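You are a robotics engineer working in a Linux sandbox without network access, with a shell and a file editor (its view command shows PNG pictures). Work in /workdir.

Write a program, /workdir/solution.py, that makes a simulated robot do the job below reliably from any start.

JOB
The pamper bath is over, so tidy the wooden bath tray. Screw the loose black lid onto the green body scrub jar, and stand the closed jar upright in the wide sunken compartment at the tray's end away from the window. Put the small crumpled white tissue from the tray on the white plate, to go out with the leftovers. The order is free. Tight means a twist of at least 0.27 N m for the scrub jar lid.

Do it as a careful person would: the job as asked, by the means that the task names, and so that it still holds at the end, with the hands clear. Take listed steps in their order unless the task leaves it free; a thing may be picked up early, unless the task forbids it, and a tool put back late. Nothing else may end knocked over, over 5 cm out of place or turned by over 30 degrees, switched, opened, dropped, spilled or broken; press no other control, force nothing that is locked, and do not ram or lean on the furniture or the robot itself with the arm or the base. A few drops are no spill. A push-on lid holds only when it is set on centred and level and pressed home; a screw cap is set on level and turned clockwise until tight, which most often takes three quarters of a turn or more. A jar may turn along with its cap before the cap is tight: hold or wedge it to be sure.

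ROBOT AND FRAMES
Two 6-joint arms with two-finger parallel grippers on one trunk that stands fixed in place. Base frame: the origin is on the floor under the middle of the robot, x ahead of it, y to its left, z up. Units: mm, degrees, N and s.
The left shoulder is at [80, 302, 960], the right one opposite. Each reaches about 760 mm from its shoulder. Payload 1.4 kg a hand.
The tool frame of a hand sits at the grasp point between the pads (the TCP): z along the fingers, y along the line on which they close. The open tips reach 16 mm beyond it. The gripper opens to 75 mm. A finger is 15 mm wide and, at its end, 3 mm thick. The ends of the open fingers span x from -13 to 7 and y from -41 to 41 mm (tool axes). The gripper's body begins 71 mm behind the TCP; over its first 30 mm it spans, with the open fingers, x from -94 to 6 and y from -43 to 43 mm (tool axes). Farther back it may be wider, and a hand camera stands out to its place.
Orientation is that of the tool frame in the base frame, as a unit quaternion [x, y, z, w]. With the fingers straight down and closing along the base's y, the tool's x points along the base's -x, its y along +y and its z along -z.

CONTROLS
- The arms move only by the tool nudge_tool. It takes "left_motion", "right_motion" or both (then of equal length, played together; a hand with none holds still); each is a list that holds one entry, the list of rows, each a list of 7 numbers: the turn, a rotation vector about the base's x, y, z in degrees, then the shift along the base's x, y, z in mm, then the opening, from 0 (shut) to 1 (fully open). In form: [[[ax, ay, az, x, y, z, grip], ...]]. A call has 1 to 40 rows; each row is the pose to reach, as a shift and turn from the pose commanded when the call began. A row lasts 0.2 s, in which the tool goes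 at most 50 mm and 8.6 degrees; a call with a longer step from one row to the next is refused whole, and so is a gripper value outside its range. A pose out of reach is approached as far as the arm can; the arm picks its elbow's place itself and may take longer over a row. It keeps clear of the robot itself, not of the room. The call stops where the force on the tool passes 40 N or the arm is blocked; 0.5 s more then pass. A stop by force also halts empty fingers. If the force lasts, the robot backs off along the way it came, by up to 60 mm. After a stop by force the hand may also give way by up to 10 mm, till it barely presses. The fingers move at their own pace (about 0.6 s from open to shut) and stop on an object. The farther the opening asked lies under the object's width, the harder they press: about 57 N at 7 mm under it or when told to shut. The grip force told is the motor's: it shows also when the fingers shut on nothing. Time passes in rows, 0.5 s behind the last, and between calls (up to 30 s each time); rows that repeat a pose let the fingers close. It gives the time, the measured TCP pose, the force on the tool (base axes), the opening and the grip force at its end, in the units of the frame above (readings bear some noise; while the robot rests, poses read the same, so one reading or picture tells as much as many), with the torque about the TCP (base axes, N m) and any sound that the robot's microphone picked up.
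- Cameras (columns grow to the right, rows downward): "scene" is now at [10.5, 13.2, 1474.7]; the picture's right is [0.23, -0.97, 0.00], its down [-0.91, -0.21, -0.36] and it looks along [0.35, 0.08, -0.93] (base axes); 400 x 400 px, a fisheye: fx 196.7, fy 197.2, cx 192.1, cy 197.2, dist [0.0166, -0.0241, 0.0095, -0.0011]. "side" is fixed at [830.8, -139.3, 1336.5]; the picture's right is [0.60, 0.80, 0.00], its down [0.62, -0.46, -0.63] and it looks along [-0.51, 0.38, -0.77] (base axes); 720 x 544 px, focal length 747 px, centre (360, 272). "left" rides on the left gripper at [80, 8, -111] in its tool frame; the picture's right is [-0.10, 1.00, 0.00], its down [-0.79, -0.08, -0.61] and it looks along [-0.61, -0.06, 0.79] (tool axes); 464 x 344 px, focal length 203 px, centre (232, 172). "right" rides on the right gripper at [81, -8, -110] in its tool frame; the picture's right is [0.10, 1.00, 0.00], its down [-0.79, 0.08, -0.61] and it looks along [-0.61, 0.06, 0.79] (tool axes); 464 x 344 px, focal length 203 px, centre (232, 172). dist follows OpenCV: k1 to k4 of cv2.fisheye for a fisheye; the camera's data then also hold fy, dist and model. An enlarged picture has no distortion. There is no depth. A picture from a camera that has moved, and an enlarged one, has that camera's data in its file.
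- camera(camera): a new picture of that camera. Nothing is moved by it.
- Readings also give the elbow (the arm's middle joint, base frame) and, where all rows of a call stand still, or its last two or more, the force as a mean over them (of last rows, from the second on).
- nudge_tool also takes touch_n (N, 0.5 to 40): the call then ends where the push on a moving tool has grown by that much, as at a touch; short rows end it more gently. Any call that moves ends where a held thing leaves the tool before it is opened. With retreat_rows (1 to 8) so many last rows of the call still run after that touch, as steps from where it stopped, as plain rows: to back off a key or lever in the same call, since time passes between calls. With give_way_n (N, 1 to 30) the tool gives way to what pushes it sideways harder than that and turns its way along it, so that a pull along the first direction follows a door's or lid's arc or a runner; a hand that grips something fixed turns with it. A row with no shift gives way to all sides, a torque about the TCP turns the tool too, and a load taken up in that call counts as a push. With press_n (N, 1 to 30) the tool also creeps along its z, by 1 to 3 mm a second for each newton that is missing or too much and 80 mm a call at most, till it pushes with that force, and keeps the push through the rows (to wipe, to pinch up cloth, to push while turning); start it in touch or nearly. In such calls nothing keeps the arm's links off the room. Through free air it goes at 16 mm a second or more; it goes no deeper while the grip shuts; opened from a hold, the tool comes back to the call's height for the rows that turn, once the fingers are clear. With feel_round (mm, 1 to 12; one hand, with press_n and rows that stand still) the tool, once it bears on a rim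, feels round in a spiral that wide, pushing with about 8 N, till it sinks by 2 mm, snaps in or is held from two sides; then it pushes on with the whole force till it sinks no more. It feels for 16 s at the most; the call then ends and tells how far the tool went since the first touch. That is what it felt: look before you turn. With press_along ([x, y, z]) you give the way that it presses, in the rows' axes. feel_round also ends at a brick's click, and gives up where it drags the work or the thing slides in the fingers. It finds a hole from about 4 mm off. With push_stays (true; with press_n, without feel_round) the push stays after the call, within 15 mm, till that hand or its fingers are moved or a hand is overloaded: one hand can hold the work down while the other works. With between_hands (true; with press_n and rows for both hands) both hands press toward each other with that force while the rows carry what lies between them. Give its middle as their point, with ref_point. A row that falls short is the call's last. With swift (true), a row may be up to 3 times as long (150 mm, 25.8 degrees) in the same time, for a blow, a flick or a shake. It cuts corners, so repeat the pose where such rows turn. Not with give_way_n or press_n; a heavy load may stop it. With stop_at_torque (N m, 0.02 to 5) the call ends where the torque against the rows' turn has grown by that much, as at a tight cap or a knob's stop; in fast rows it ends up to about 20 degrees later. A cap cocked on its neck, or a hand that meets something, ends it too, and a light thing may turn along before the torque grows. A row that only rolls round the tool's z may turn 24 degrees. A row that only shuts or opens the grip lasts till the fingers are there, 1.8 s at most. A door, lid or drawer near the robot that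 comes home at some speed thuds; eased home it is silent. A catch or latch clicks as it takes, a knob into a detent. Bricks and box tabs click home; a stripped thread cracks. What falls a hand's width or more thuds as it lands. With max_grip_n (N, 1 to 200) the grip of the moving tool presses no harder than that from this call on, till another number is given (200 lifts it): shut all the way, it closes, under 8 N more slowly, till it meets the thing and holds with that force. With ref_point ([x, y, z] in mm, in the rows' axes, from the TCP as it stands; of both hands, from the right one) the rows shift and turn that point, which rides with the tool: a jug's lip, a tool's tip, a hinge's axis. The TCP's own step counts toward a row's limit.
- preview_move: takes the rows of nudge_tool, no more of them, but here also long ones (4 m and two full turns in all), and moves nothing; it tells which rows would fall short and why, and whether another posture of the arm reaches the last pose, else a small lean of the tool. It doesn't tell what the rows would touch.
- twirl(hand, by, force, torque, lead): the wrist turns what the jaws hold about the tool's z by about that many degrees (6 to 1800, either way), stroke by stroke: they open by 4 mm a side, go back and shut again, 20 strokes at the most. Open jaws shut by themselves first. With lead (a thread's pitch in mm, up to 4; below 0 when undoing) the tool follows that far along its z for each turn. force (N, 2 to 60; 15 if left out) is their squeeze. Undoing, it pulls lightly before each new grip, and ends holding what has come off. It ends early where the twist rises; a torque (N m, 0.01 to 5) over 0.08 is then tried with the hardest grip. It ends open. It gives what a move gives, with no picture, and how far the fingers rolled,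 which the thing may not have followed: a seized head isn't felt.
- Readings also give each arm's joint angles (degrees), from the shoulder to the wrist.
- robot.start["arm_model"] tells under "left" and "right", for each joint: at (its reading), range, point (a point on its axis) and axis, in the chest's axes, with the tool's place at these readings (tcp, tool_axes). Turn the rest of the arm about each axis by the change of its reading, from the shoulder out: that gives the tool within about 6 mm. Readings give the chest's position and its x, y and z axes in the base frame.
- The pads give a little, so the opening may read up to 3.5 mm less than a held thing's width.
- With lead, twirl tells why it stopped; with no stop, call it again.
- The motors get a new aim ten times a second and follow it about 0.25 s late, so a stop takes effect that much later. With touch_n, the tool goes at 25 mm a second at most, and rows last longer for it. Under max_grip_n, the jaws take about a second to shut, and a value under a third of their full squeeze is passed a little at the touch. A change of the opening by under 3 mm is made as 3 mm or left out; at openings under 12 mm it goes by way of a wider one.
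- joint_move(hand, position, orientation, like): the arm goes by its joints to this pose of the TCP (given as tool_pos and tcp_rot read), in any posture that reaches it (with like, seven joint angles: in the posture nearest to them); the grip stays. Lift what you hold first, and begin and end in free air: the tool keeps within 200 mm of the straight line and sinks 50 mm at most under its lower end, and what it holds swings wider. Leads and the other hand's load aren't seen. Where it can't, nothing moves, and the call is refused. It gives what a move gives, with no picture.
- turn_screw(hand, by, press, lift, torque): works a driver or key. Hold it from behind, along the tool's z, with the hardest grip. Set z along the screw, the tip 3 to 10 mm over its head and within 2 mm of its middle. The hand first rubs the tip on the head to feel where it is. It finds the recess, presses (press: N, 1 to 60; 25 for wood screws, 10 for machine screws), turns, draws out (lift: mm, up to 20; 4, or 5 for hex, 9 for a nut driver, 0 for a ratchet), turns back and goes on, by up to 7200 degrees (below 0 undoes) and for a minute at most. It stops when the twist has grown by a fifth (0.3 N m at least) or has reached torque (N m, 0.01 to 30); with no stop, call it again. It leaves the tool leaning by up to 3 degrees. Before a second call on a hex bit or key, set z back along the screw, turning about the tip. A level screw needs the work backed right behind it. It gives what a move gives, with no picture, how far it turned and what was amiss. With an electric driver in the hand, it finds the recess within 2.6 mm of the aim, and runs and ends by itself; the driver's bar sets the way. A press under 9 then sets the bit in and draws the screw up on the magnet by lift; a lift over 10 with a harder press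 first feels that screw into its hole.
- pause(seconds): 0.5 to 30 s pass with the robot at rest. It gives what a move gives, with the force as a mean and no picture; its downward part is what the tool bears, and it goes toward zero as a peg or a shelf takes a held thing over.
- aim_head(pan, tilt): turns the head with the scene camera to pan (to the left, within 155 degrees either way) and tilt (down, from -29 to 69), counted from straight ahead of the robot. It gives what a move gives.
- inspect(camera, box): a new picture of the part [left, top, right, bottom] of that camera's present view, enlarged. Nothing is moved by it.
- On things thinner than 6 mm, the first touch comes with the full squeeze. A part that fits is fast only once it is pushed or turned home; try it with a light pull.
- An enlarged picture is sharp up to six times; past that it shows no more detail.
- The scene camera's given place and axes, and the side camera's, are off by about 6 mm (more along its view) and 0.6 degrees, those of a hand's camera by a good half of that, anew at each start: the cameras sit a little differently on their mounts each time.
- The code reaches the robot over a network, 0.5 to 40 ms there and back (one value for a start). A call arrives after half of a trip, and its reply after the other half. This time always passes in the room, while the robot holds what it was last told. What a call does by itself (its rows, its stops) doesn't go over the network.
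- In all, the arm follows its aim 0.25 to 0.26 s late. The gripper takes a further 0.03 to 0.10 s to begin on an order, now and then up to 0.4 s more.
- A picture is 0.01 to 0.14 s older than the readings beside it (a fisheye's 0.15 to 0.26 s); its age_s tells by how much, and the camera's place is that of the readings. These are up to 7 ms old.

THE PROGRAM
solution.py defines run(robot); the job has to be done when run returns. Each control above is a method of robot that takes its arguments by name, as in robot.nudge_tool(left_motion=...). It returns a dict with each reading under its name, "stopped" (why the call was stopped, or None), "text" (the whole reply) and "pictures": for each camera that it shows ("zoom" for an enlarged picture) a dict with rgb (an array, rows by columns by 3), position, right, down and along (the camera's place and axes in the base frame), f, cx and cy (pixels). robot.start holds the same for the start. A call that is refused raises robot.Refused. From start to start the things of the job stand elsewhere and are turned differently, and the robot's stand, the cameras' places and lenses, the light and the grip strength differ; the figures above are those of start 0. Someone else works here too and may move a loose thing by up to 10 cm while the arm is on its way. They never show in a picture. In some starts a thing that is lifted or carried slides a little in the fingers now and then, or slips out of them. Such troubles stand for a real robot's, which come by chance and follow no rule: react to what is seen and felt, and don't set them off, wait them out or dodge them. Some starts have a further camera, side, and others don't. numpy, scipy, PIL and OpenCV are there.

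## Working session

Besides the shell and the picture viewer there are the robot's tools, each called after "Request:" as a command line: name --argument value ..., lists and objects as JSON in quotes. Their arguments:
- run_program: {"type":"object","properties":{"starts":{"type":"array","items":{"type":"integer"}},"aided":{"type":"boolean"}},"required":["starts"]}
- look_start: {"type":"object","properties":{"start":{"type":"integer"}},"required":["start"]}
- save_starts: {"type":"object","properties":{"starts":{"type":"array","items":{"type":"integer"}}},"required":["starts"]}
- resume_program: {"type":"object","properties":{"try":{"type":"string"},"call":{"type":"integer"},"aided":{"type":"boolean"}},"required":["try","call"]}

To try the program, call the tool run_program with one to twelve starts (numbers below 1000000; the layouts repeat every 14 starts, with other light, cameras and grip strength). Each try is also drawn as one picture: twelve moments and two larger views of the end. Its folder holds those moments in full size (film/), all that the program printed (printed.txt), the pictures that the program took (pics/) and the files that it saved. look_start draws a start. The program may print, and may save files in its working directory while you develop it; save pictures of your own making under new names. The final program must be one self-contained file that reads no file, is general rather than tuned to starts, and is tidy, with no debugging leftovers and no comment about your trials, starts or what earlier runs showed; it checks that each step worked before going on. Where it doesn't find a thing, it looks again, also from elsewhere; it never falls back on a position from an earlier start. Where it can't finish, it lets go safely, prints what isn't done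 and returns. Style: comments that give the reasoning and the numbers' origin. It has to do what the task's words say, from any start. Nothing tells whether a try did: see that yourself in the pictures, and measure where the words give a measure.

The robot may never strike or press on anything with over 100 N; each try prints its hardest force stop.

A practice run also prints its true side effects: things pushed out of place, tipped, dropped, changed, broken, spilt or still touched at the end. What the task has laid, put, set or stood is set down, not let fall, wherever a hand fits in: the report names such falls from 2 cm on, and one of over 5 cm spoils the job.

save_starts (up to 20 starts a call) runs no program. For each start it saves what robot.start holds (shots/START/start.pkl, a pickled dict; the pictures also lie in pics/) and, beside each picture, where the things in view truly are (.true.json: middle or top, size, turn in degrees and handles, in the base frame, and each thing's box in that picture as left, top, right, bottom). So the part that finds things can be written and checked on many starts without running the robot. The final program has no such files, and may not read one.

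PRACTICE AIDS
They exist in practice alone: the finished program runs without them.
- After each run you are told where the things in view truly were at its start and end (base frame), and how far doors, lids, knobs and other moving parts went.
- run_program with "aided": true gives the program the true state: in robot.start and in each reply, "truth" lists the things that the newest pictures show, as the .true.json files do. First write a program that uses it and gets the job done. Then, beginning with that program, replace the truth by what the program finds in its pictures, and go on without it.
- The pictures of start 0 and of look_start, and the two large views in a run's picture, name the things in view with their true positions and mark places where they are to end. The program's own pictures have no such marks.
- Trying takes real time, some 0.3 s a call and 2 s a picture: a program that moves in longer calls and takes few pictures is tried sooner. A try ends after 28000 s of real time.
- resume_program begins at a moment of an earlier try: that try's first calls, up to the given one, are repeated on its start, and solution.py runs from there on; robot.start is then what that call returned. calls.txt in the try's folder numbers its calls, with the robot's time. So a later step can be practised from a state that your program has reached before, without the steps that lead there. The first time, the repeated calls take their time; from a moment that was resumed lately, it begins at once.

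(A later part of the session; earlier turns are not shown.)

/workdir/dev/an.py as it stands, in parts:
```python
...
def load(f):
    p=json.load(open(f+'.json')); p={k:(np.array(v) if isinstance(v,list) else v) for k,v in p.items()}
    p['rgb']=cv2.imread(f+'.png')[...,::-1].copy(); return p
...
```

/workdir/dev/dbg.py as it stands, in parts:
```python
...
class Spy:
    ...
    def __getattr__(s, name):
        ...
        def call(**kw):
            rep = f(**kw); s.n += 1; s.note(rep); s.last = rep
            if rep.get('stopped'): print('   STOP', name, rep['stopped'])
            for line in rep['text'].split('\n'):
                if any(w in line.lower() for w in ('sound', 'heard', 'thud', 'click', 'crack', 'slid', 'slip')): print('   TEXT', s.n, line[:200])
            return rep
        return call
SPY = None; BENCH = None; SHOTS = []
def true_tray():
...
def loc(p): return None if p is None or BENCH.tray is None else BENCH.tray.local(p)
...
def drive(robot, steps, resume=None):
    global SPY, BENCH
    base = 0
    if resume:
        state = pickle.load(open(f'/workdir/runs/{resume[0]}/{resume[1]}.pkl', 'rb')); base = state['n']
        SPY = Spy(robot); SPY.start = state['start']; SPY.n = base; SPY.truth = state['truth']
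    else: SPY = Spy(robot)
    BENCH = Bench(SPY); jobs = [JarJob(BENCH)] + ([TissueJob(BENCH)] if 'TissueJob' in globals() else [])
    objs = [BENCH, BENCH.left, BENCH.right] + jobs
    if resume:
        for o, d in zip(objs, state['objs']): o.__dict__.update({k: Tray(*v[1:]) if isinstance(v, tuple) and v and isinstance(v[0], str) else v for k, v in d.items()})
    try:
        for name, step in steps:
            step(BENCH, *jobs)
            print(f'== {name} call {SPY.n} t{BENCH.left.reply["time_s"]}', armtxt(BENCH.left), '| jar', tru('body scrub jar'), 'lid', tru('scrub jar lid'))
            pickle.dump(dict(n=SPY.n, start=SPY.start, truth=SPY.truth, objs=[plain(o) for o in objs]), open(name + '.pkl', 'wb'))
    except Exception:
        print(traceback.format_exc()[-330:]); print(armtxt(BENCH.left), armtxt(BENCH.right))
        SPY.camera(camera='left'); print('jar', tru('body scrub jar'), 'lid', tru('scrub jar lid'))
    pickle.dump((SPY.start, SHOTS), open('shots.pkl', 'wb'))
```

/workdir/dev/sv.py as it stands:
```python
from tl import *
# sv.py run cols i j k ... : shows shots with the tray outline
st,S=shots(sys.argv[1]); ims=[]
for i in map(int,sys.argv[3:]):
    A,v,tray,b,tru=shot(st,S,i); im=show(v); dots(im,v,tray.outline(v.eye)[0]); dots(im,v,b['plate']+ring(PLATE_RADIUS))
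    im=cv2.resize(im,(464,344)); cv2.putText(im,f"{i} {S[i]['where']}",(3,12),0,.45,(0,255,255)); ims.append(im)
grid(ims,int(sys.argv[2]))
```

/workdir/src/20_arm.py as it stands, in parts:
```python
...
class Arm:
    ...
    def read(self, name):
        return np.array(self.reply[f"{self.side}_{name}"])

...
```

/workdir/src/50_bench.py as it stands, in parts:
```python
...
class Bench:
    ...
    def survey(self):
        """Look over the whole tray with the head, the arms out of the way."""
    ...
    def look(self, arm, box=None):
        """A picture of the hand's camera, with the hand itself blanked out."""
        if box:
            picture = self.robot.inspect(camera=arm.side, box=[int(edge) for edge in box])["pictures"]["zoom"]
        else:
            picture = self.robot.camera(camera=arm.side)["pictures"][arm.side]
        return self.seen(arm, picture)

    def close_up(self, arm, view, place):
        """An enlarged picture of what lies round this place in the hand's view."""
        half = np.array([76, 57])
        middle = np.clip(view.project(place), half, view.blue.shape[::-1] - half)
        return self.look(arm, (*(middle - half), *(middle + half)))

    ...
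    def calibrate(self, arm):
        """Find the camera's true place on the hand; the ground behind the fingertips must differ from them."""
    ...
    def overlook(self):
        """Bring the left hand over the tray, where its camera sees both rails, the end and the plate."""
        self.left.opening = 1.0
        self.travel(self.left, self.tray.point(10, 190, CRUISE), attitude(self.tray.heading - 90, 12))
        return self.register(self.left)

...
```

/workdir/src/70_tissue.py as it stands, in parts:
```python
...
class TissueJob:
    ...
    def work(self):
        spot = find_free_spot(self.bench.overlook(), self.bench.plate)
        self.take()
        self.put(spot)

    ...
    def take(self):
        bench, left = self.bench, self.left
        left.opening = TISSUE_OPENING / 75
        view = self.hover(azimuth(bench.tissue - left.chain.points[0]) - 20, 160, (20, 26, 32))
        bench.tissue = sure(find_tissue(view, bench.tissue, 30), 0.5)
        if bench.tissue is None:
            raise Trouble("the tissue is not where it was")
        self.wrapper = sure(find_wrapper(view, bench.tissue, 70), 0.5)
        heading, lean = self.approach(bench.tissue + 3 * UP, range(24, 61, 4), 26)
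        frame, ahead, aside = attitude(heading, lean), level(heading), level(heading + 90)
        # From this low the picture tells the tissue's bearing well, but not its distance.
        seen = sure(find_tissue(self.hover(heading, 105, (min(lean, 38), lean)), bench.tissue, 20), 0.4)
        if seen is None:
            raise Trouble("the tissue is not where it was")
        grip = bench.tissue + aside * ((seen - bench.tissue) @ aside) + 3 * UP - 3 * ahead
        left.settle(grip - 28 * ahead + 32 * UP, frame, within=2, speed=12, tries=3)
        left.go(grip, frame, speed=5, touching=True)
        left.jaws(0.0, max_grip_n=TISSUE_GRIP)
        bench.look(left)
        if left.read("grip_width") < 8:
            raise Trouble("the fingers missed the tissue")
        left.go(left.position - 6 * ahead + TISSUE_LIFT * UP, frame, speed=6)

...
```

```bash
cd /workdir; grep -v '^ *$' runs/038_start0/printed.txt | cut -c1-170; cd dev; python3 sv.py 038_start0 4 5 6 7 8 9 10; python3 - <<'E'
import cv2,glob
a=cv2.imread('/workdir/v.png'); f=sorted(glob.glob('/workdir/runs/038_start0/pics/*zoom.png'))[-1]; b=cv2.imread(f); b=(255*(b/255.)**.5).astype('uint8'); a[344:,928:928+464]=cv2.resize(b,(344,344)).repeat(1,0)[:, :344].copy() if 0 else cv2.copyMakeBorder(cv2.resize(b,(344,344)),0,0,0,120,0); cv2.imwrite('/workdir/v.png',a)
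E
```

```text
  [0] overlook L [  8.7 190.4 770.8] h-45 w75.0 F[-3.1  1.9  2.3] Tz0.01 | jar [  2.8  90.5 611. ] t0 y119 lid [  2.8  90.5 647. ] t0 y-44
     corr [ 0.3  0.3 -0.4] [3.5 1.4 0.1] skew [ 0.5 -3.2  1.3] m0.95
  [1] L [-118.4  448.6  765.1] h-5 w54.0 F[-6.  -1.7 -0.2] Tz0.02 lean 20 | tis [-78.5 487.2 604. ] t0 y-15 wr [-76.4 437.  599. ] t0 y-35
     corr [ 1.   1.  -0.3] [ 1.8  1.5 -3.1] skew [ 1.5 -2.2  1. ] m0.91
  [2] L [-118.2  451.   762. ] h-6 w54.0 F[-6.  -1.7 -0.2] Tz0.02 lean 19 | tis [-78.5 487.2 604. ] t0 y-15 wr [-76.4 437.  599. ] t0 y-35
     find_tissue [-78.1 487.4 604. ] 0.73
     find_wrapper [-79.3 435.1 599. ] 0.84
  [3] L [-119.   457.1  709.5] h-9 w54.0 F[-3.  -1.2  2.6] Tz0.01 lean 38 | tis [-78.5 487.2 604. ] t0 y-15 wr [-76.4 437.  599. ] t0 y-35
     corr [-0.8  0.7 -0.4] [2.6 0.  1.5] skew [ 0.8 -1.5  0.6] m0.78
  [4] L [-117.2  458.9  711. ] h-9 w54.0 F[-3.  -1.2  2.6] Tz0.01 lean 38 | tis [-78.5 487.2 604. ] t0 y-15 wr [-76.4 437.  599. ] t0 y-35
     find_tissue [-70.7 491.1 604. ] 0.66
  [5] L [-80.1 485.7 607.3] h-9 w22.6 F[-0.8  1.6  3.9] Tz-0.05 lean 60 | tis [-77.8 483.7 604. ] t1 y-2 wr [-76.4 437.  599. ] t0 y-35
  [6] L [ 14.7 355.7 648.1] h-2 w21.2 F[-3.5  1.4  1.2] Tz-0.06 lean 32 | tis [ 14.8 351.5 642. ] t27 y5 wr [-76.4 437.  599. ] t0 y-35
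  [7] L [ 14.5 354.6 619.7] h-3 w21.2 F[-4.4  0.9  6. ] Tz-0.05 lean 32 | tis [ 15.6 350.8 615. ] t31 y6 wr [-76.4 437.  599. ] t0 y-35
  [8] L [ -0.3 341.6 660.3] h-3 w37.2 F[ 3.  -0.7 -3.4] Tz-0.01 lean 32 | tis [  6.4 344.4 609. ] t0 y4 wr [-76.4 437.  599. ] t0 y-35
== tissue call 126 t231.8 L [ -0.3 341.6 660.3] h-3 w37.2 F[ 3.  -0.7 -3.4] Tz-0.01 | jar [  2.8  90.5 611. ] t0 y119 lid [  2.8  90.5 647. ] t0 y-44
  [9] overlook L [  8.9 189.7 768.9] h-45 w75.0 F[-2.6  2.2 -0.2] Tz0.03 | jar [  2.8  90.5 611. ] t0 y119 lid [  2.8  90.5 647. ] t0 y-44
     corr [-0.3 -1.4  0.6] [-2.6 -2.7  1.1] skew [ 0.5 -2.9  1.2] m0.93
  [10] L [  9.  185.9 769.9] h-44 w75.0 F[-2.6  2.2 -0.2] Tz0.03 lean 13 | tis [  6.4 344.4 609. ] t0 y4 wr [-76.4 437.  599. ] t0 y-35
     find_tissue [ 73.5 415.8 604. ] 0.66
== fin call 133 t241.3 L [-360.1  315.2  878.6] h20 w75.0 F[-3.3 -2.3  0.4] Tz0.04 | jar [  2.8  90.5 611. ] t0 y119 lid [  2.8  90.5 647. ] t0 y-44
```

View /workdir/v.png

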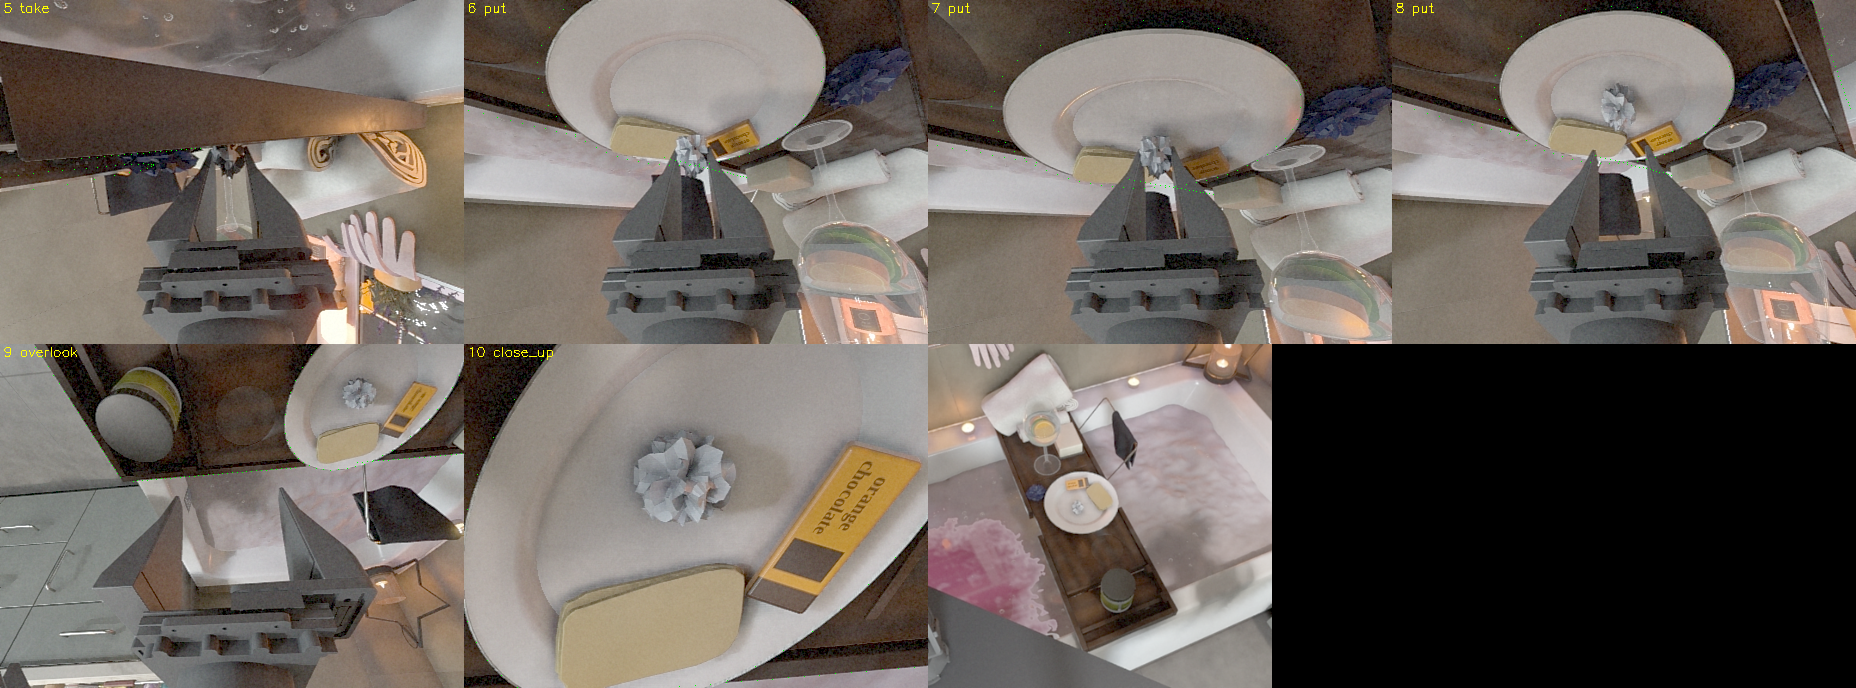

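```bash
cd /workdir; python3 - <<'E'
p='/workdir/dev/dbg.py'; s=open(p).read()
s=s.replace("s.last = rep\n","""s.last = rep
            if 'left_tool_pos' in rep: TRACE.append(dict(n=s.n, name=name, who=[f.name for f in traceback.extract_stack()[:-1] if f.name not in ('<lambda>', 'drive', 'run', '<module>')][-6:], kw={k: v for k, v in kw.items() if 'motion' not in k}, truth={t['name']: t for t in rep.get('truth') or []}, tool=BENCH and (BENCH.left.skew, BENCH.left.offset), **{k: v for k, v in rep.items() if k not in ('pictures', 'truth')}))
""")
s=s.replace("SPY = None; BENCH = None; SHOTS = []","SPY = None; BENCH = None; SHOTS = []; TRACE = []")
s=s.replace("    pickle.dump((SPY.start, SHOTS), open('shots.pkl', 'wb'))","    pickle.dump((SPY.start, SHOTS), open('shots.pkl', 'wb')); pickle.dump(TRACE, open('trace.pkl', 'wb'))")
open(p,'w').write(s)
p='/workdir/src/70_tissue.py'; s=open(p).read()
s=s.replace("        bench.look(left)\n","")
open(p,'w').write(s)
E
cat > dev/r1.py <<'E'
VERBOSE = True
def s0(b, j, t):
    b.calibrate(b.left); b.calibrate(b.right); b.survey(); print('lens', b.left.lens, b.right.lens, loc(b.jar), loc(b.lid), loc(b.tissue)); b.overlook()
def m(name): return (name, lambda b, j, t: getattr(j, name)())
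def fin(b, j, t):
    b.close_up(b.left, b.overlook(), b.plate); b.survey()
def run(robot):
    drive(robot, [('survey', s0)] + [m(n) for n in 'move_jar take_lid put_lid start_thread tighten stand_jar'.split()] + [('survey2', lambda b, j, t: b.survey()), ('tissue', lambda b, j, t: t.work()), ('fin', fin)])
    print(' ' * 2500)
E
./build r1
```

```text
1279 solution.py
```

Request:
run_program --starts '[1,2,3,4,5,6,7,8,9,10,11,34]' --aided true

```text
start 1: the program ran to its end; ended at 236 s after 123 calls; force stops 0; side effects: none; picture: runs/039_start1/film.png
truly, at the start (base frame, mm): body scrub jar middle [399.0, 194.0, 629.0], turned -128.0 degrees; bath tray's end compartment top [368.0, 99.0, 570.0], turned -45.0 degrees; crumpled tissue middle [594.0, 436.0, 604.0], turned -15.0 degrees; snack plate middle [573.0, 273.0, 598.0], turned -45.0 degrees; scrub jar lid middle [481.0, 141.0, 595.0], turned -45.0 degrees; crumpled wrapper middle [560.0, 399.0, 599.0], turned -35.0 degrees; orange slice middle [651.0, 404.0, 733.0], turned -52.0 degrees; wine glass middle [662.0, 416.0, 697.0], turned -45.0 degrees; lime slice middle [662.0, 416.0, 721.0], turned -50.0 degrees; orange slice middle [672.0, 426.0, 722.0], turned -44.0 degrees; bath tray middle [590.0, 321.0, 580.0], turned -45.0 degrees; chocolate bar middle [621.0, 306.0, 604.0], turned -56.0 degrees; cheese slice middle [606.0, 235.0, 606.0], turned -33.0 degrees; cheese slice middle [605.0, 236.0, 602.0], turned -38.0 degrees
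truly, at the end (base frame, mm): body scrub jar middle [371.0, 94.0, 611.0], turned 137.0 degrees; bath tray's end compartment top [368.0, 99.0, 570.0], turned -45.0 degrees; crumpled tissue middle [560.0, 281.0, 609.0], turned -7.0 degrees; snack plate middle [573.0, 273.0, 598.0], turned -45.0 degrees; scrub jar lid middle [371.0, 94.0, 648.0], turned -44.0 degrees; crumpled wrapper middle [560.0, 399.0, 599.0], turned -35.0 degrees; orange slice middle [651.0, 404.0, 733.0], turned -52.0 degrees; wine glass middle [662.0, 416.0, 697.0], turned -45.0 degrees; lime slice middle [662.0, 416.0, 721.0], turned -50.0 degrees; orange slice middle [672.0, 426.0, 722.0], turned -44.0 degrees
truly, parts that move: wire book rest turns from 0 (shut) to 35 (open) degrees: -0 at the start, -0 to -0 on the way, -0 at the end

start 2: the program ran to its end; ended at 251 s after 131 calls; force stops 0; side effects: none; picture: runs/039_start2/film.png
truly, at the start (base frame, mm): body scrub jar middle [387.0, 204.0, 629.0], turned 30.0 degrees; bath tray's end compartment top [368.0, 99.0, 570.0], turned -45.0 degrees; crumpled tissue middle [594.0, 436.0, 604.0], turned -15.0 degrees; snack plate middle [573.0, 273.0, 598.0], turned -45.0 degrees; crumpled wrapper middle [560.0, 399.0, 599.0], turned -35.0 degrees; orange slice middle [651.0, 405.0, 733.0], turned -51.0 degrees; scrub jar lid middle [481.0, 142.0, 595.0], turned -45.0 degrees; wine glass middle [662.0, 416.0, 697.0], turned -45.0 degrees; lime slice middle [662.0, 417.0, 721.0], turned -50.0 degrees; orange slice middle [672.0, 426.0, 722.0], turned -44.0 degrees; bath tray middle [590.0, 321.0, 580.0], turned -45.0 degrees; chocolate bar middle [621.0, 306.0, 604.0], turned -56.0 degrees;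 cheese slice middle [606.0, 235.0, 606.0], turned -33.0 degrees; cheese slice middle [605.0, 236.0, 602.0], turned -38.0 degrees
truly, at the end (base frame, mm): body scrub jar middle [369.0, 100.0, 611.0], turned -62.0 degrees; bath tray's end compartment top [368.0, 99.0, 570.0], turned -45.0 degrees; crumpled tissue middle [561.0, 275.0, 609.0], turned -2.0 degrees; snack plate middle [573.0, 273.0, 598.0], turned -45.0 degrees; crumpled wrapper middle [560.0, 399.0, 599.0], turned -35.0 degrees; scrub jar lid middle [369.0, 100.0, 648.0], turned -46.0 degrees; orange slice middle [651.0, 405.0, 733.0], turned -51.0 degrees; wine glass middle [662.0, 416.0, 697.0], turned -45.0 degrees; lime slice middle [662.0, 417.0, 721.0], turned -50.0 degrees
truly, parts that move: wire book rest turns from 0 (shut) to 35 (open) degrees: -0 at the start, -0 to -0 on the way, -0 at the end

start 3: the program ran to its end; ended at 242 s after 127 calls; force stops 0; side effects: none; picture: runs/039_start3/film.png
truly, at the start (base frame, mm): body scrub jar middle [448.0, 166.0, 629.0], turned -51.0 degrees; bath tray's end compartment top [403.0, 64.0, 570.0], turned -45.0 degrees; crumpled tissue middle [629.0, 400.0, 604.0], turned -15.0 degrees; snack plate middle [608.0, 238.0, 598.0], turned -45.0 degrees; scrub jar lid middle [516.0, 106.0, 595.0], turned -45.0 degrees; orange slice middle [687.0, 369.0, 733.0], turned -52.0 degrees; wine glass middle [697.0, 380.0, 697.0], turned -45.0 degrees; lime slice middle [698.0, 381.0, 721.0], turned -50.0 degrees; crumpled wrapper middle [595.0, 363.0, 599.0], turned -35.0 degrees; orange slice middle [708.0, 390.0, 722.0], turned -44.0 degrees; chocolate bar middle [656.0, 270.0, 604.0], turned -56.0 degrees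; bath tray middle [625.0, 286.0, 580.0], turned -45.0 degrees
truly, at the end (base frame, mm): body scrub jar middle [407.0, 62.0, 611.0], turned -144.0 degrees; bath tray's end compartment top [403.0, 64.0, 570.0], turned -45.0 degrees; crumpled tissue middle [591.0, 241.0, 609.0], turned -19.0 degrees; snack plate middle [608.0, 238.0, 598.0], turned -45.0 degrees; scrub jar lid middle [407.0, 62.0, 648.0], turned -43.0 degrees
truly, parts that move: wire book rest turns from 0 (shut) to 35 (open) degrees: -0 at the start, -0 to -0 on the way, -0 at the end

start 4: the program ran to its end; ended at 246 s after 126 calls; force stops 0; side effects: none; picture: runs/039_start4/film.png
truly, at the start (base frame, mm): body scrub jar middle [424.0, 167.0, 629.0], turned -65.0 degrees; bath tray's end compartment top [403.0, 64.0, 570.0], turned -45.0 degrees; crumpled tissue middle [629.0, 400.0, 604.0], turned -15.0 degrees; snack plate middle [608.0, 238.0, 598.0], turned -45.0 degrees; scrub jar lid middle [516.0, 106.0, 595.0], turned -45.0 degrees; orange slice middle [687.0, 369.0, 733.0], turned -52.0 degrees; crumpled wrapper middle [595.0, 363.0, 599.0], turned -35.0 degrees; wine glass middle [697.0, 380.0, 697.0], turned -45.0 degrees; lime slice middle [698.0, 381.0, 721.0], turned -50.0 degrees; orange slice middle [708.0, 390.0, 722.0], turned -44.0 degrees; chocolate bar middle [656.0, 270.0, 604.0], turned -56.0 degrees; cheese slice middle [642.0, 200.0, 606.0], turned -33.0 degrees; cheese slice middle [640.0, 201.0, 602.0], turned -38.0 degrees; bath tray middle [625.0, 286.0, 580.0], turned -45.0 degrees
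truly, at the end (base frame, mm): body scrub jar middle [407.0, 63.0, 611.0], turned -157.0 degrees; bath tray's end compartment top [403.0, 64.0, 570.0], turned -45.0 degrees; crumpled tissue middle [594.0, 240.0, 609.0], turned -9.0 degrees; snack plate middle [608.0, 238.0, 598.0], turned -45.0 degrees; scrub jar lid middle [407.0, 63.0, 647.0], turned -41.0 degrees
truly, parts that move: wire book rest turns from 0 (shut) to 35 (open) degrees: -0 at the start, -0 to -0 on the way, -0 at the end

start 5: the program ran to its end; ended at 244 s after 126 calls; force stops 0; side effects: none; picture: runs/039_start5/film.png
truly, at the start (base frame, mm): body scrub jar middle [466.0, 151.0, 629.0], turned 169.0 degrees; bath tray's end compartment top [438.0, 28.0, 570.0], turned -45.0 degrees; crumpled tissue middle [665.0, 365.0, 604.0], turned -15.0 degrees; snack plate middle [643.0, 202.0, 598.0], turned -45.0 degrees; scrub jar lid middle [552.0, 71.0, 595.0], turned -45.0 degrees; orange slice middle [722.0, 334.0, 733.0], turned -52.0 degrees; crumpled wrapper middle [631.0, 328.0, 599.0], turned -35.0 degrees; wine glass middle [733.0, 345.0, 697.0], turned -45.0 degrees; lime slice middle [733.0, 346.0, 721.0], turned -50.0 degrees; cheese slice middle [677.0, 165.0, 606.0], turned -33.0 degrees; chocolate bar middle [691.0, 235.0, 604.0], turned -56.0 degrees; cheese slice middle [675.0, 165.0, 602.0], turned -38.0 degrees
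truly, at the end (base frame, mm): body scrub jar middle [442.0, 26.0, 611.0], turned 72.0 degrees; bath tray's end compartment top [438.0, 28.0, 570.0], turned -45.0 degrees; crumpled tissue middle [622.0, 197.0, 609.0], turned -14.0 degrees; snack plate middle [644.0, 202.0, 598.0], turned -45.0 degrees; scrub jar lid middle [442.0, 26.0, 648.0], turned -42.0 degrees
truly, parts that move: wire book rest turns from 0 (shut) to 35 (open) degrees: -0 at the start, -0 to -0 on the way, -0 at the end

start 6: the program ran to its end; ended at 251 s after 129 calls; force stops 0; side effects: none; picture: runs/039_start6/film.png
truly, at the start (base frame, mm): body scrub jar middle [486.0, 141.0, 629.0], turned 140.0 degrees; bath tray's end compartment top [438.0, 28.0, 570.0], turned -45.0 degrees; crumpled tissue middle [665.0, 365.0, 604.0], turned -15.0 degrees; snack plate middle [643.0, 202.0, 598.0], turned -45.0 degrees; scrub jar lid middle [552.0, 71.0, 595.0], turned -45.0 degrees; orange slice middle [722.0, 334.0, 733.0], turned -52.0 degrees; wine glass middle [733.0, 345.0, 697.0], turned -45.0 degrees; lime slice middle [733.0, 346.0, 721.0], turned -50.0 degrees; crumpled wrapper middle [631.0, 328.0, 599.0], turned -35.0 degrees; orange slice middle [743.0, 355.0, 722.0], turned -44.0 degrees; chocolate bar middle [691.0, 235.0, 604.0], turned -56.0 degrees; bath tray middle [660.0, 250.0, 580.0], turned -45.0 degrees; cheese slice middle [677.0, 165.0, 606.0], turned -33.0 degrees; cheese slice middle [675.0, 165.0, 602.0], turned -38.0 degrees
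truly, at the end (base frame, mm): body scrub jar middle [448.0, 26.0, 611.0], turned 40.0 degrees; bath tray's end compartment top [438.0, 28.0, 570.0], turned -45.0 degrees; crumpled tissue middle [636.0, 189.0, 609.0], turned -27.0 degrees; snack plate middle [644.0, 202.0, 598.0], turned -45.0 degrees; scrub jar lid middle [448.0, 26.0, 648.0], turned -44.0 degrees
truly, parts that move: wire book rest turns from 0 (shut) to 35 (open) degrees: -0 at the start, -0 to -0 on the way, -0 at the end

start 7: the program ran to its end; ended at 241 s after 125 calls; force stops 0; side effects: none; picture: runs/039_start7/film.png
truly, at the start (base frame, mm): body scrub jar middle [402.0, 207.0, 629.0], turned -143.0 degrees; bath tray's end compartment top [368.0, 99.0, 570.0], turned -45.0 degrees; crumpled tissue middle [594.0, 436.0, 604.0], turned -15.0 degrees; snack plate middle [573.0, 273.0, 598.0], turned -45.0 degrees; orange slice middle [651.0, 404.0, 733.0], turned -52.0 degrees; crumpled wrapper middle [560.0, 399.0, 599.0], turned -35.0 degrees; wine glass middle [662.0, 416.0, 697.0], turned -45.0 degrees; lime slice middle [662.0, 416.0, 721.0], turned -50.0 degrees; scrub jar lid middle [481.0, 141.0, 595.0], turned -45.0 degrees; chocolate bar middle [621.0, 306.0, 604.0], turned -56.0 degrees; bath tray middle [590.0, 321.0, 580.0], turned -45.0 degrees; cheese slice middle [606.0, 235.0, 606.0], turned -33.0 degrees; cheese slice middle [605.0, 236.0, 602.0], turned -38.0 degrees
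truly, at the end (base frame, mm): body scrub jar middle [368.0, 98.0, 611.0], turned 124.0 degrees; bath tray's end compartment top [368.0, 99.0, 570.0], turned -45.0 degrees; crumpled tissue middle [553.0, 286.0, 609.0], turned -2.0 degrees; snack plate middle [573.0, 273.0, 598.0], turned -45.0 degrees; crumpled wrapper middle [560.0, 399.0, 599.0], turned -35.0 degrees; orange slice middle [651.0, 404.0, 733.0], turned -52.0 degrees; wine glass middle [662.0, 416.0, 697.0], turned -45.0 degrees; lime slice middle [662.0, 416.0, 721.0], turned -50.0 degrees; scrub jar lid middle [368.0, 98.0, 647.0], turned -39.0 degrees; orange slice middle [672.0, 426.0, 722.0], turned -44.0 degrees
truly, parts that move: wire book rest turns from 0 (shut) to 35 (open) degrees: -0 at the start, -0 to -0 on the way, -0 at the end

start 8: the program ran to its end; ended at 242 s after 126 calls; force stops 0; side effects: none; picture: runs/039_start8/film.png
truly, at the start (base frame, mm): body scrub jar middle [456.0, 177.0, 629.0], turned 50.0 degrees; bath tray's end compartment top [403.0, 64.0, 570.0], turned -45.0 degrees; crumpled tissue middle [629.0, 400.0, 604.0], turned -15.0 degrees; snack plate middle [608.0, 238.0, 598.0], turned -45.0 degrees; orange slice middle [687.0, 369.0, 733.0], turned -52.0 degrees; wine glass middle [697.0, 380.0, 697.0], turned -45.0 degrees; crumpled wrapper middle [595.0, 363.0, 599.0], turned -35.0 degrees; lime slice middle [698.0, 381.0, 721.0], turned -50.0 degrees; orange slice middle [708.0, 390.0, 722.0], turned -44.0 degrees; chocolate bar middle [656.0, 270.0, 604.0], turned -56.0 degrees; bath tray middle [625.0, 286.0, 580.0], turned -45.0 degrees; scrub jar lid middle [516.0, 106.0, 595.0], turned -45.0 degrees;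 cheese slice middle [642.0, 200.0, 606.0], turned -33.0 degrees; cheese slice middle [640.0, 201.0, 602.0], turned -38.0 degrees
truly, at the end (base frame, mm): body scrub jar middle [406.0, 60.0, 611.0], turned -46.0 degrees; bath tray's end compartment top [403.0, 64.0, 570.0], turned -45.0 degrees; crumpled tissue middle [601.0, 237.0, 609.0], turned -25.0 degrees; snack plate middle [608.0, 238.0, 598.0], turned -45.0 degrees; scrub jar lid middle [406.0, 60.0, 648.0], turned -43.0 degrees
truly, parts that move: wire book rest turns from 0 (shut) to 35 (open) degrees: -0 at the start, -0 to -0 on the way, -0 at the end

start 9: the program ran to its end; ended at 246 s after 133 calls; force stops 0; side effects: none; picture: runs/039_start9/film.png
truly, at the start (base frame, mm): body scrub jar middle [399.0, 199.0, 629.0], turned 70.0 degrees; bath tray's end compartment top [368.0, 99.0, 570.0], turned -45.0 degrees; crumpled tissue middle [594.0, 436.0, 604.0], turned -15.0 degrees; snack plate middle [573.0, 273.0, 598.0], turned -45.0 degrees; orange slice middle [651.0, 404.0, 733.0], turned -52.0 degrees; wine glass middle [662.0, 416.0, 697.0], turned -45.0 degrees; crumpled wrapper middle [560.0, 399.0, 599.0], turned -35.0 degrees; lime slice middle [662.0, 416.0, 721.0], turned -50.0 degrees; orange slice middle [672.0, 426.0, 722.0], turned -44.0 degrees; scrub jar lid middle [481.0, 141.0, 595.0], turned -45.0 degrees; chocolate bar middle [621.0, 306.0, 604.0], turned -56.0 degrees; bath tray middle [590.0, 321.0, 580.0], turned -45.0 degrees; cheese slice middle [606.0, 235.0, 606.0], turned -33.0 degrees; cheese slice middle [605.0, 236.0, 602.0], turned -38.0 degrees
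truly, at the end (base frame, mm): body scrub jar middle [371.0, 99.0, 611.0], turned -26.0 degrees; bath tray's end compartment top [368.0, 99.0, 570.0], turned -45.0 degrees; crumpled tissue middle [569.0, 281.0, 609.0], turned 2.0 degrees; snack plate middle [573.0, 273.0, 598.0], turned -45.0 degrees; scrub jar lid middle [371.0, 99.0, 648.0], turned -42.0 degrees; crumpled wrapper middle [561.0, 400.0, 599.0], turned -33.0 degrees; orange slice middle [651.0, 404.0, 733.0], turned -52.0 degrees; wine glass middle [662.0, 416.0, 697.0], turned -45.0 degrees; lime slice middle [662.0, 416.0, 721.0], turned -50.0 degrees; orange slice middle [672.0, 426.0, 722.0], turned -44.0 degrees
truly, parts that move: wire book rest turns from 0 (shut) to 35 (open) degrees: -0 at the start, -0 to -0 on the way, -0 at the end

start 10: the program ran to its end; ended at 246 s after 129 calls; force stops 0; side effects: none; picture: runs/039_start10/film.png
truly, at the start (base frame, mm): body scrub jar middle [468.0, 123.0, 629.0], turned -49.0 degrees; bath tray's end compartment top [438.0, 28.0, 570.0], turned -45.0 degrees; crumpled tissue middle [665.0, 365.0, 604.0], turned -15.0 degrees; snack plate middle [643.0, 202.0, 598.0], turned -45.0 degrees; scrub jar lid middle [552.0, 71.0, 595.0], turned -45.0 degrees; orange slice middle [722.0, 334.0, 733.0], turned -52.0 degrees; crumpled wrapper middle [631.0, 328.0, 599.0], turned -35.0 degrees; wine glass middle [733.0, 345.0, 697.0], turned -45.0 degrees; lime slice middle [733.0, 346.0, 721.0], turned -50.0 degrees; orange slice middle [743.0, 355.0, 722.0], turned -44.0 degrees
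truly, at the end (base frame, mm): body scrub jar middle [446.0, 30.0, 611.0], turned -134.0 degrees; bath tray's end compartment top [438.0, 28.0, 570.0], turned -45.0 degrees; crumpled tissue middle [632.0, 212.0, 609.0], turned -9.0 degrees; snack plate middle [644.0, 202.0, 598.0], turned -45.0 degrees; scrub jar lid middle [446.0, 30.0, 647.0], turned -42.0 degrees
truly, parts that move: wire book rest turns from 0 (shut) to 35 (open) degrees: -0 at the start, -0 to -0 on the way, -0 at the end

start 11: the program ran to its end; ended at 247 s after 131 calls; force stops 0; side effects: none; picture: runs/039_start11/film.png
truly, at the start (base frame, mm): body scrub jar middle [417.0, 174.0, 629.0], turned 61.0 degrees; bath tray's end compartment top [403.0, 64.0, 570.0], turned -45.0 degrees; crumpled tissue middle [629.0, 400.0, 604.0], turned -15.0 degrees; snack plate middle [608.0, 238.0, 598.0], turned -45.0 degrees; crumpled wrapper middle [595.0, 363.0, 599.0], turned -35.0 degrees; scrub jar lid middle [516.0, 106.0, 595.0], turned -45.0 degrees; orange slice middle [687.0, 369.0, 733.0], turned -52.0 degrees; wine glass middle [697.0, 380.0, 697.0], turned -45.0 degrees; lime slice middle [698.0, 381.0, 721.0], turned -50.0 degrees; orange slice middle [708.0, 390.0, 722.0], turned -44.0 degrees; bath tray middle [625.0, 286.0, 580.0], turned -45.0 degrees; chocolate bar middle [656.0, 270.0, 604.0], turned -56.0 degrees; cheese slice middle [642.0, 200.0, 606.0], turned -33.0 degrees; cheese slice middle [640.0, 201.0, 602.0], turned -38.0 degrees
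truly, at the end (base frame, mm): body scrub jar middle [403.0, 64.0, 611.0], turned -30.0 degrees; bath tray's end compartment top [403.0, 64.0, 570.0], turned -45.0 degrees; crumpled tissue middle [595.0, 247.0, 609.0], turned -13.0 degrees; snack plate middle [608.0, 238.0, 598.0], turned -45.0 degrees; scrub jar lid middle [403.0, 64.0, 647.0], turned -45.0 degrees
truly, parts that move: wire book rest turns from 0 (shut) to 35 (open) degrees: -0 at the start, -0 to -0 on the way, -0 at the end

start 34: the program ran to its end; ended at 257 s after 130 calls; force stops 0; side effects: none; picture: runs/039_start34/film.png
truly, at the start (base frame, mm): body scrub jar middle [486.0, 141.0, 629.0], turned 140.0 degrees; bath tray's end compartment top [438.0, 28.0, 570.0], turned -45.0 degrees; crumpled tissue middle [665.0, 365.0, 604.0], turned -15.0 degrees; snack plate middle [643.0, 202.0, 598.0], turned -45.0 degrees; scrub jar lid middle [552.0, 71.0, 595.0], turned -45.0 degrees; crumpled wrapper middle [631.0, 328.0, 599.0], turned -35.0 degrees; orange slice middle [722.0, 334.0, 733.0], turned -52.0 degrees; wine glass middle [733.0, 345.0, 697.0], turned -45.0 degrees; lime slice middle [733.0, 346.0, 721.0], turned -50.0 degrees; orange slice middle [743.0, 355.0, 722.0], turned -44.0 degrees; chocolate bar middle [691.0, 235.0, 604.0], turned -56.0 degrees; bath tray middle [660.0, 250.0, 580.0], turned -45.0 degrees; cheese slice middle [677.0, 165.0, 606.0], turned -33.0 degrees; cheese slice middle [675.0, 165.0, 602.0], turned -38.0 degrees
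truly, at the end (base frame, mm): body scrub jar middle [440.0, 23.0, 611.0], turned 48.0 degrees; bath tray's end compartment top [438.0, 28.0, 570.0], turned -45.0 degrees; crumpled tissue middle [628.0, 190.0, 609.0], turned -12.0 degrees; snack plate middle [643.0, 202.0, 598.0], turned -45.0 degrees; scrub jar lid middle [440.0, 23.0, 647.0], turned -40.0 degrees
truly, parts that move: wire book rest turns from 0 (shut) to 35 (open) degrees: -0 at the start, -0 to -0 on the way, -0 at the end
```

```bash
cd /workdir; cat > dev/sm.py <<'E'
from tl import *
import re,os
for d in sorted(glob.glob(f'/workdir/runs/{sys.argv[1]}_start*'),key=lambda s:int(s.split('start')[-1])):
    txt=open(d+'/printed.txt').read(); TR=pickle.load(open(d+'/trace.pkl','rb'))
    mn=lambda pat:(lambda v: f"{min(v):.2f}" if v else '-')([float(x) for x in re.findall(pat,txt)])
    rel=[];last=None;tot=0;on=False;stage={}
    for r in TR:
        T=r['truth']
        if 'body scrub jar' in T and 'scrub jar lid' in T:
            j,l=T['body scrub jar'],T['scrub jar lid']; a=j['yaw']-l['yaw']
            if np.linalg.norm(np.array(j['centre'])-l['centre'])<42.5:
                if last is not None: tot+=(a-last+180)%360-180
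                last=a
                for w in r['who']: stage[w]=(round(tot),round(np.linalg.norm(np.array(j['centre'])-l['centre']),1))
    tw=re.findall(r'([\d.-]+) ([\d.-]+) h([\d-]+) \|',txt)
    print(d.split('/')[-1],'reg',mn(r'skew .* m([\d.]+)\n(?! +corr)'),'mouth',mn(r'find_mouth .*\] ([\d.]+)'),'lid',re.findall(r'fit_lid .*\] ([\d.]+)',txt),'label',mn(r'fit_label .*\] ([\d.]+)'),'tis',re.findall(r'find_tissue .*\] ([\d.]+)',txt),'hooks',txt.count('] put_lid')//2,'holds',txt.count('] hold_jar')//2,'tw',tw[-1:],[stage.get(k) for k in('put_lid','start_thread','screw','stand_jar')],'ERR' if 'Trouble' in txt or 'Error' in txt else '', 'TEXT' if 'TEXT' in txt else '')
E
cd dev; python3 sm.py 039 | tr -d "'" | sed 's/np.float64//g'; grep -h TEXT ../runs/039_*/printed.txt | sort | uniq -c | head
```

```text
039_start1 reg 0.66 mouth 0.72 lid [0.91, 0.69, 0.42] label 0.66 tis [0.78, 0.76, 0.78, 0.69, 0.67] hooks 1 holds 1 tw [(0.58, -0.40, -29)] [(0, (40.0)), (-175, (37.0)), (-95, (36.4)), (-96, (37.0))]  
039_start2 reg 0.61 mouth 0.72 lid [0.88, 0.75, 0.57] label 0.61 tis [0.79, 0.80, 0.76, 0.66, 0.68] hooks 1 holds 1 tw [(0.60, -0.38, -47)] [(-1, (40.0)), (170, (38.0)), (267, (36.9)), (267, (37.0))]  
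039_start3 reg 0.64 mouth 0.62 lid [0.89, 0.80, 0.58] label 0.64 tis [0.83, 0.82, 0.77, 0.74, 0.69] hooks 1 holds 1 tw [(0.66, -0.39, -37)] [(0, (40.0)), (-181, (38.0)), (-94, (36.9)), (-93, (37.0))]  
039_start4 reg 0.71 mouth 0.68 lid [0.89, 0.83, 0.51] label 0.71 tis [0.81, 0.81, 0.76, 0.72, 0.68] hooks 1 holds 1 tw [(0.62, -0.41, -44)] [(0, (39.0)), (175, (37.0)), (267, (36.3)), (270, (36.0))]  
039_start5 reg 0.75 mouth 0.60 lid [0.94, 0.83, 0.60] label 0.75 tis [0.85, 0.85, 0.76, 0.74, 0.70] hooks 1 holds 1 tw [(0.61, -0.34, -24)] [(0, (40.0)), (-173, (38.0)), (-96, (36.9)), (-96, (37.0))]  
039_start6 reg 0.59 mouth 0.55 lid [0.94, 0.88, 0.61] label 0.59 tis [0.85, 0.85, 0.78, 0.79, 0.69] hooks 1 holds 1 tw [(0.58, -0.35, -28)] [(0, (40.0)), (-179, (37.1)), (-98, (36.7)), (-96, (37.0))]  
039_start7 reg 0.62 mouth 0.72 lid [0.80, 0.81, 0.51] label 0.62 tis [0.79, 0.80, 0.77, 0.73, 0.68] hooks 1 holds 1 tw [(0.77, -0.65, -47)] [(0, (40.0)), (173, (38.0)), (271, (36.4)), (269, (36.0))]  
039_start8 reg 0.64 mouth 0.59 lid [0.88, 0.78, 0.57] label 0.64 tis [0.81, 0.81, 0.72, 0.70, 0.67] hooks 1 holds 1 tw [(0.58, -0.33, -35)] [(0, (40.0)), (-180, (37.0)), (-96, (36.0)), (-96, (37.0))]  
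039_start9 reg 0.64 mouth 0.70 lid [0.83, 0.80, 0.55] label 0.64 tis [0.81, 0.80, 0.78, 0.69, 0.67] hooks 1 holds 1 tw [(0.61, -0.46, -41)] [(0, (39.0)), (172, (38.0)), (263, (36.6)), (263, (37.0))]  
039_start10 reg 0.64 mouth 0.56 lid [0.91, 0.77, 0.57] label 0.64 tis [0.84, 0.83, 0.78, 0.72, 0.69] hooks 1 holds 1 tw [(0.62, -0.38, -25)] [(-1, (40.0)), (-167, (37.0)), (-91, (36.4)), (-91, (36.0))]  
039_start11 reg 0.62 mouth 0.67 lid [0.88, 0.77, 0.53] label 0.62 tis [0.83, 0.83, 0.75, 0.70, 0.71] hooks 1 holds 1 tw [(0.66, -0.50, -37)] [(0, (40.0)), (-179, (37.0)), (-90, (37.1)), (-89, (36.0))]  
039_start34 reg 0.68 mouth 0.60 lid [0.95, 0.81, 0.58] label 0.68 tis [0.86, 0.84, 0.80, 0.77, 0.71] hooks 1 holds 1 tw [(0.71, -0.53, -54)] [(0, (40.0)), (164, (37.0)), (266, (35.5)), (270, (36.0))]  
```

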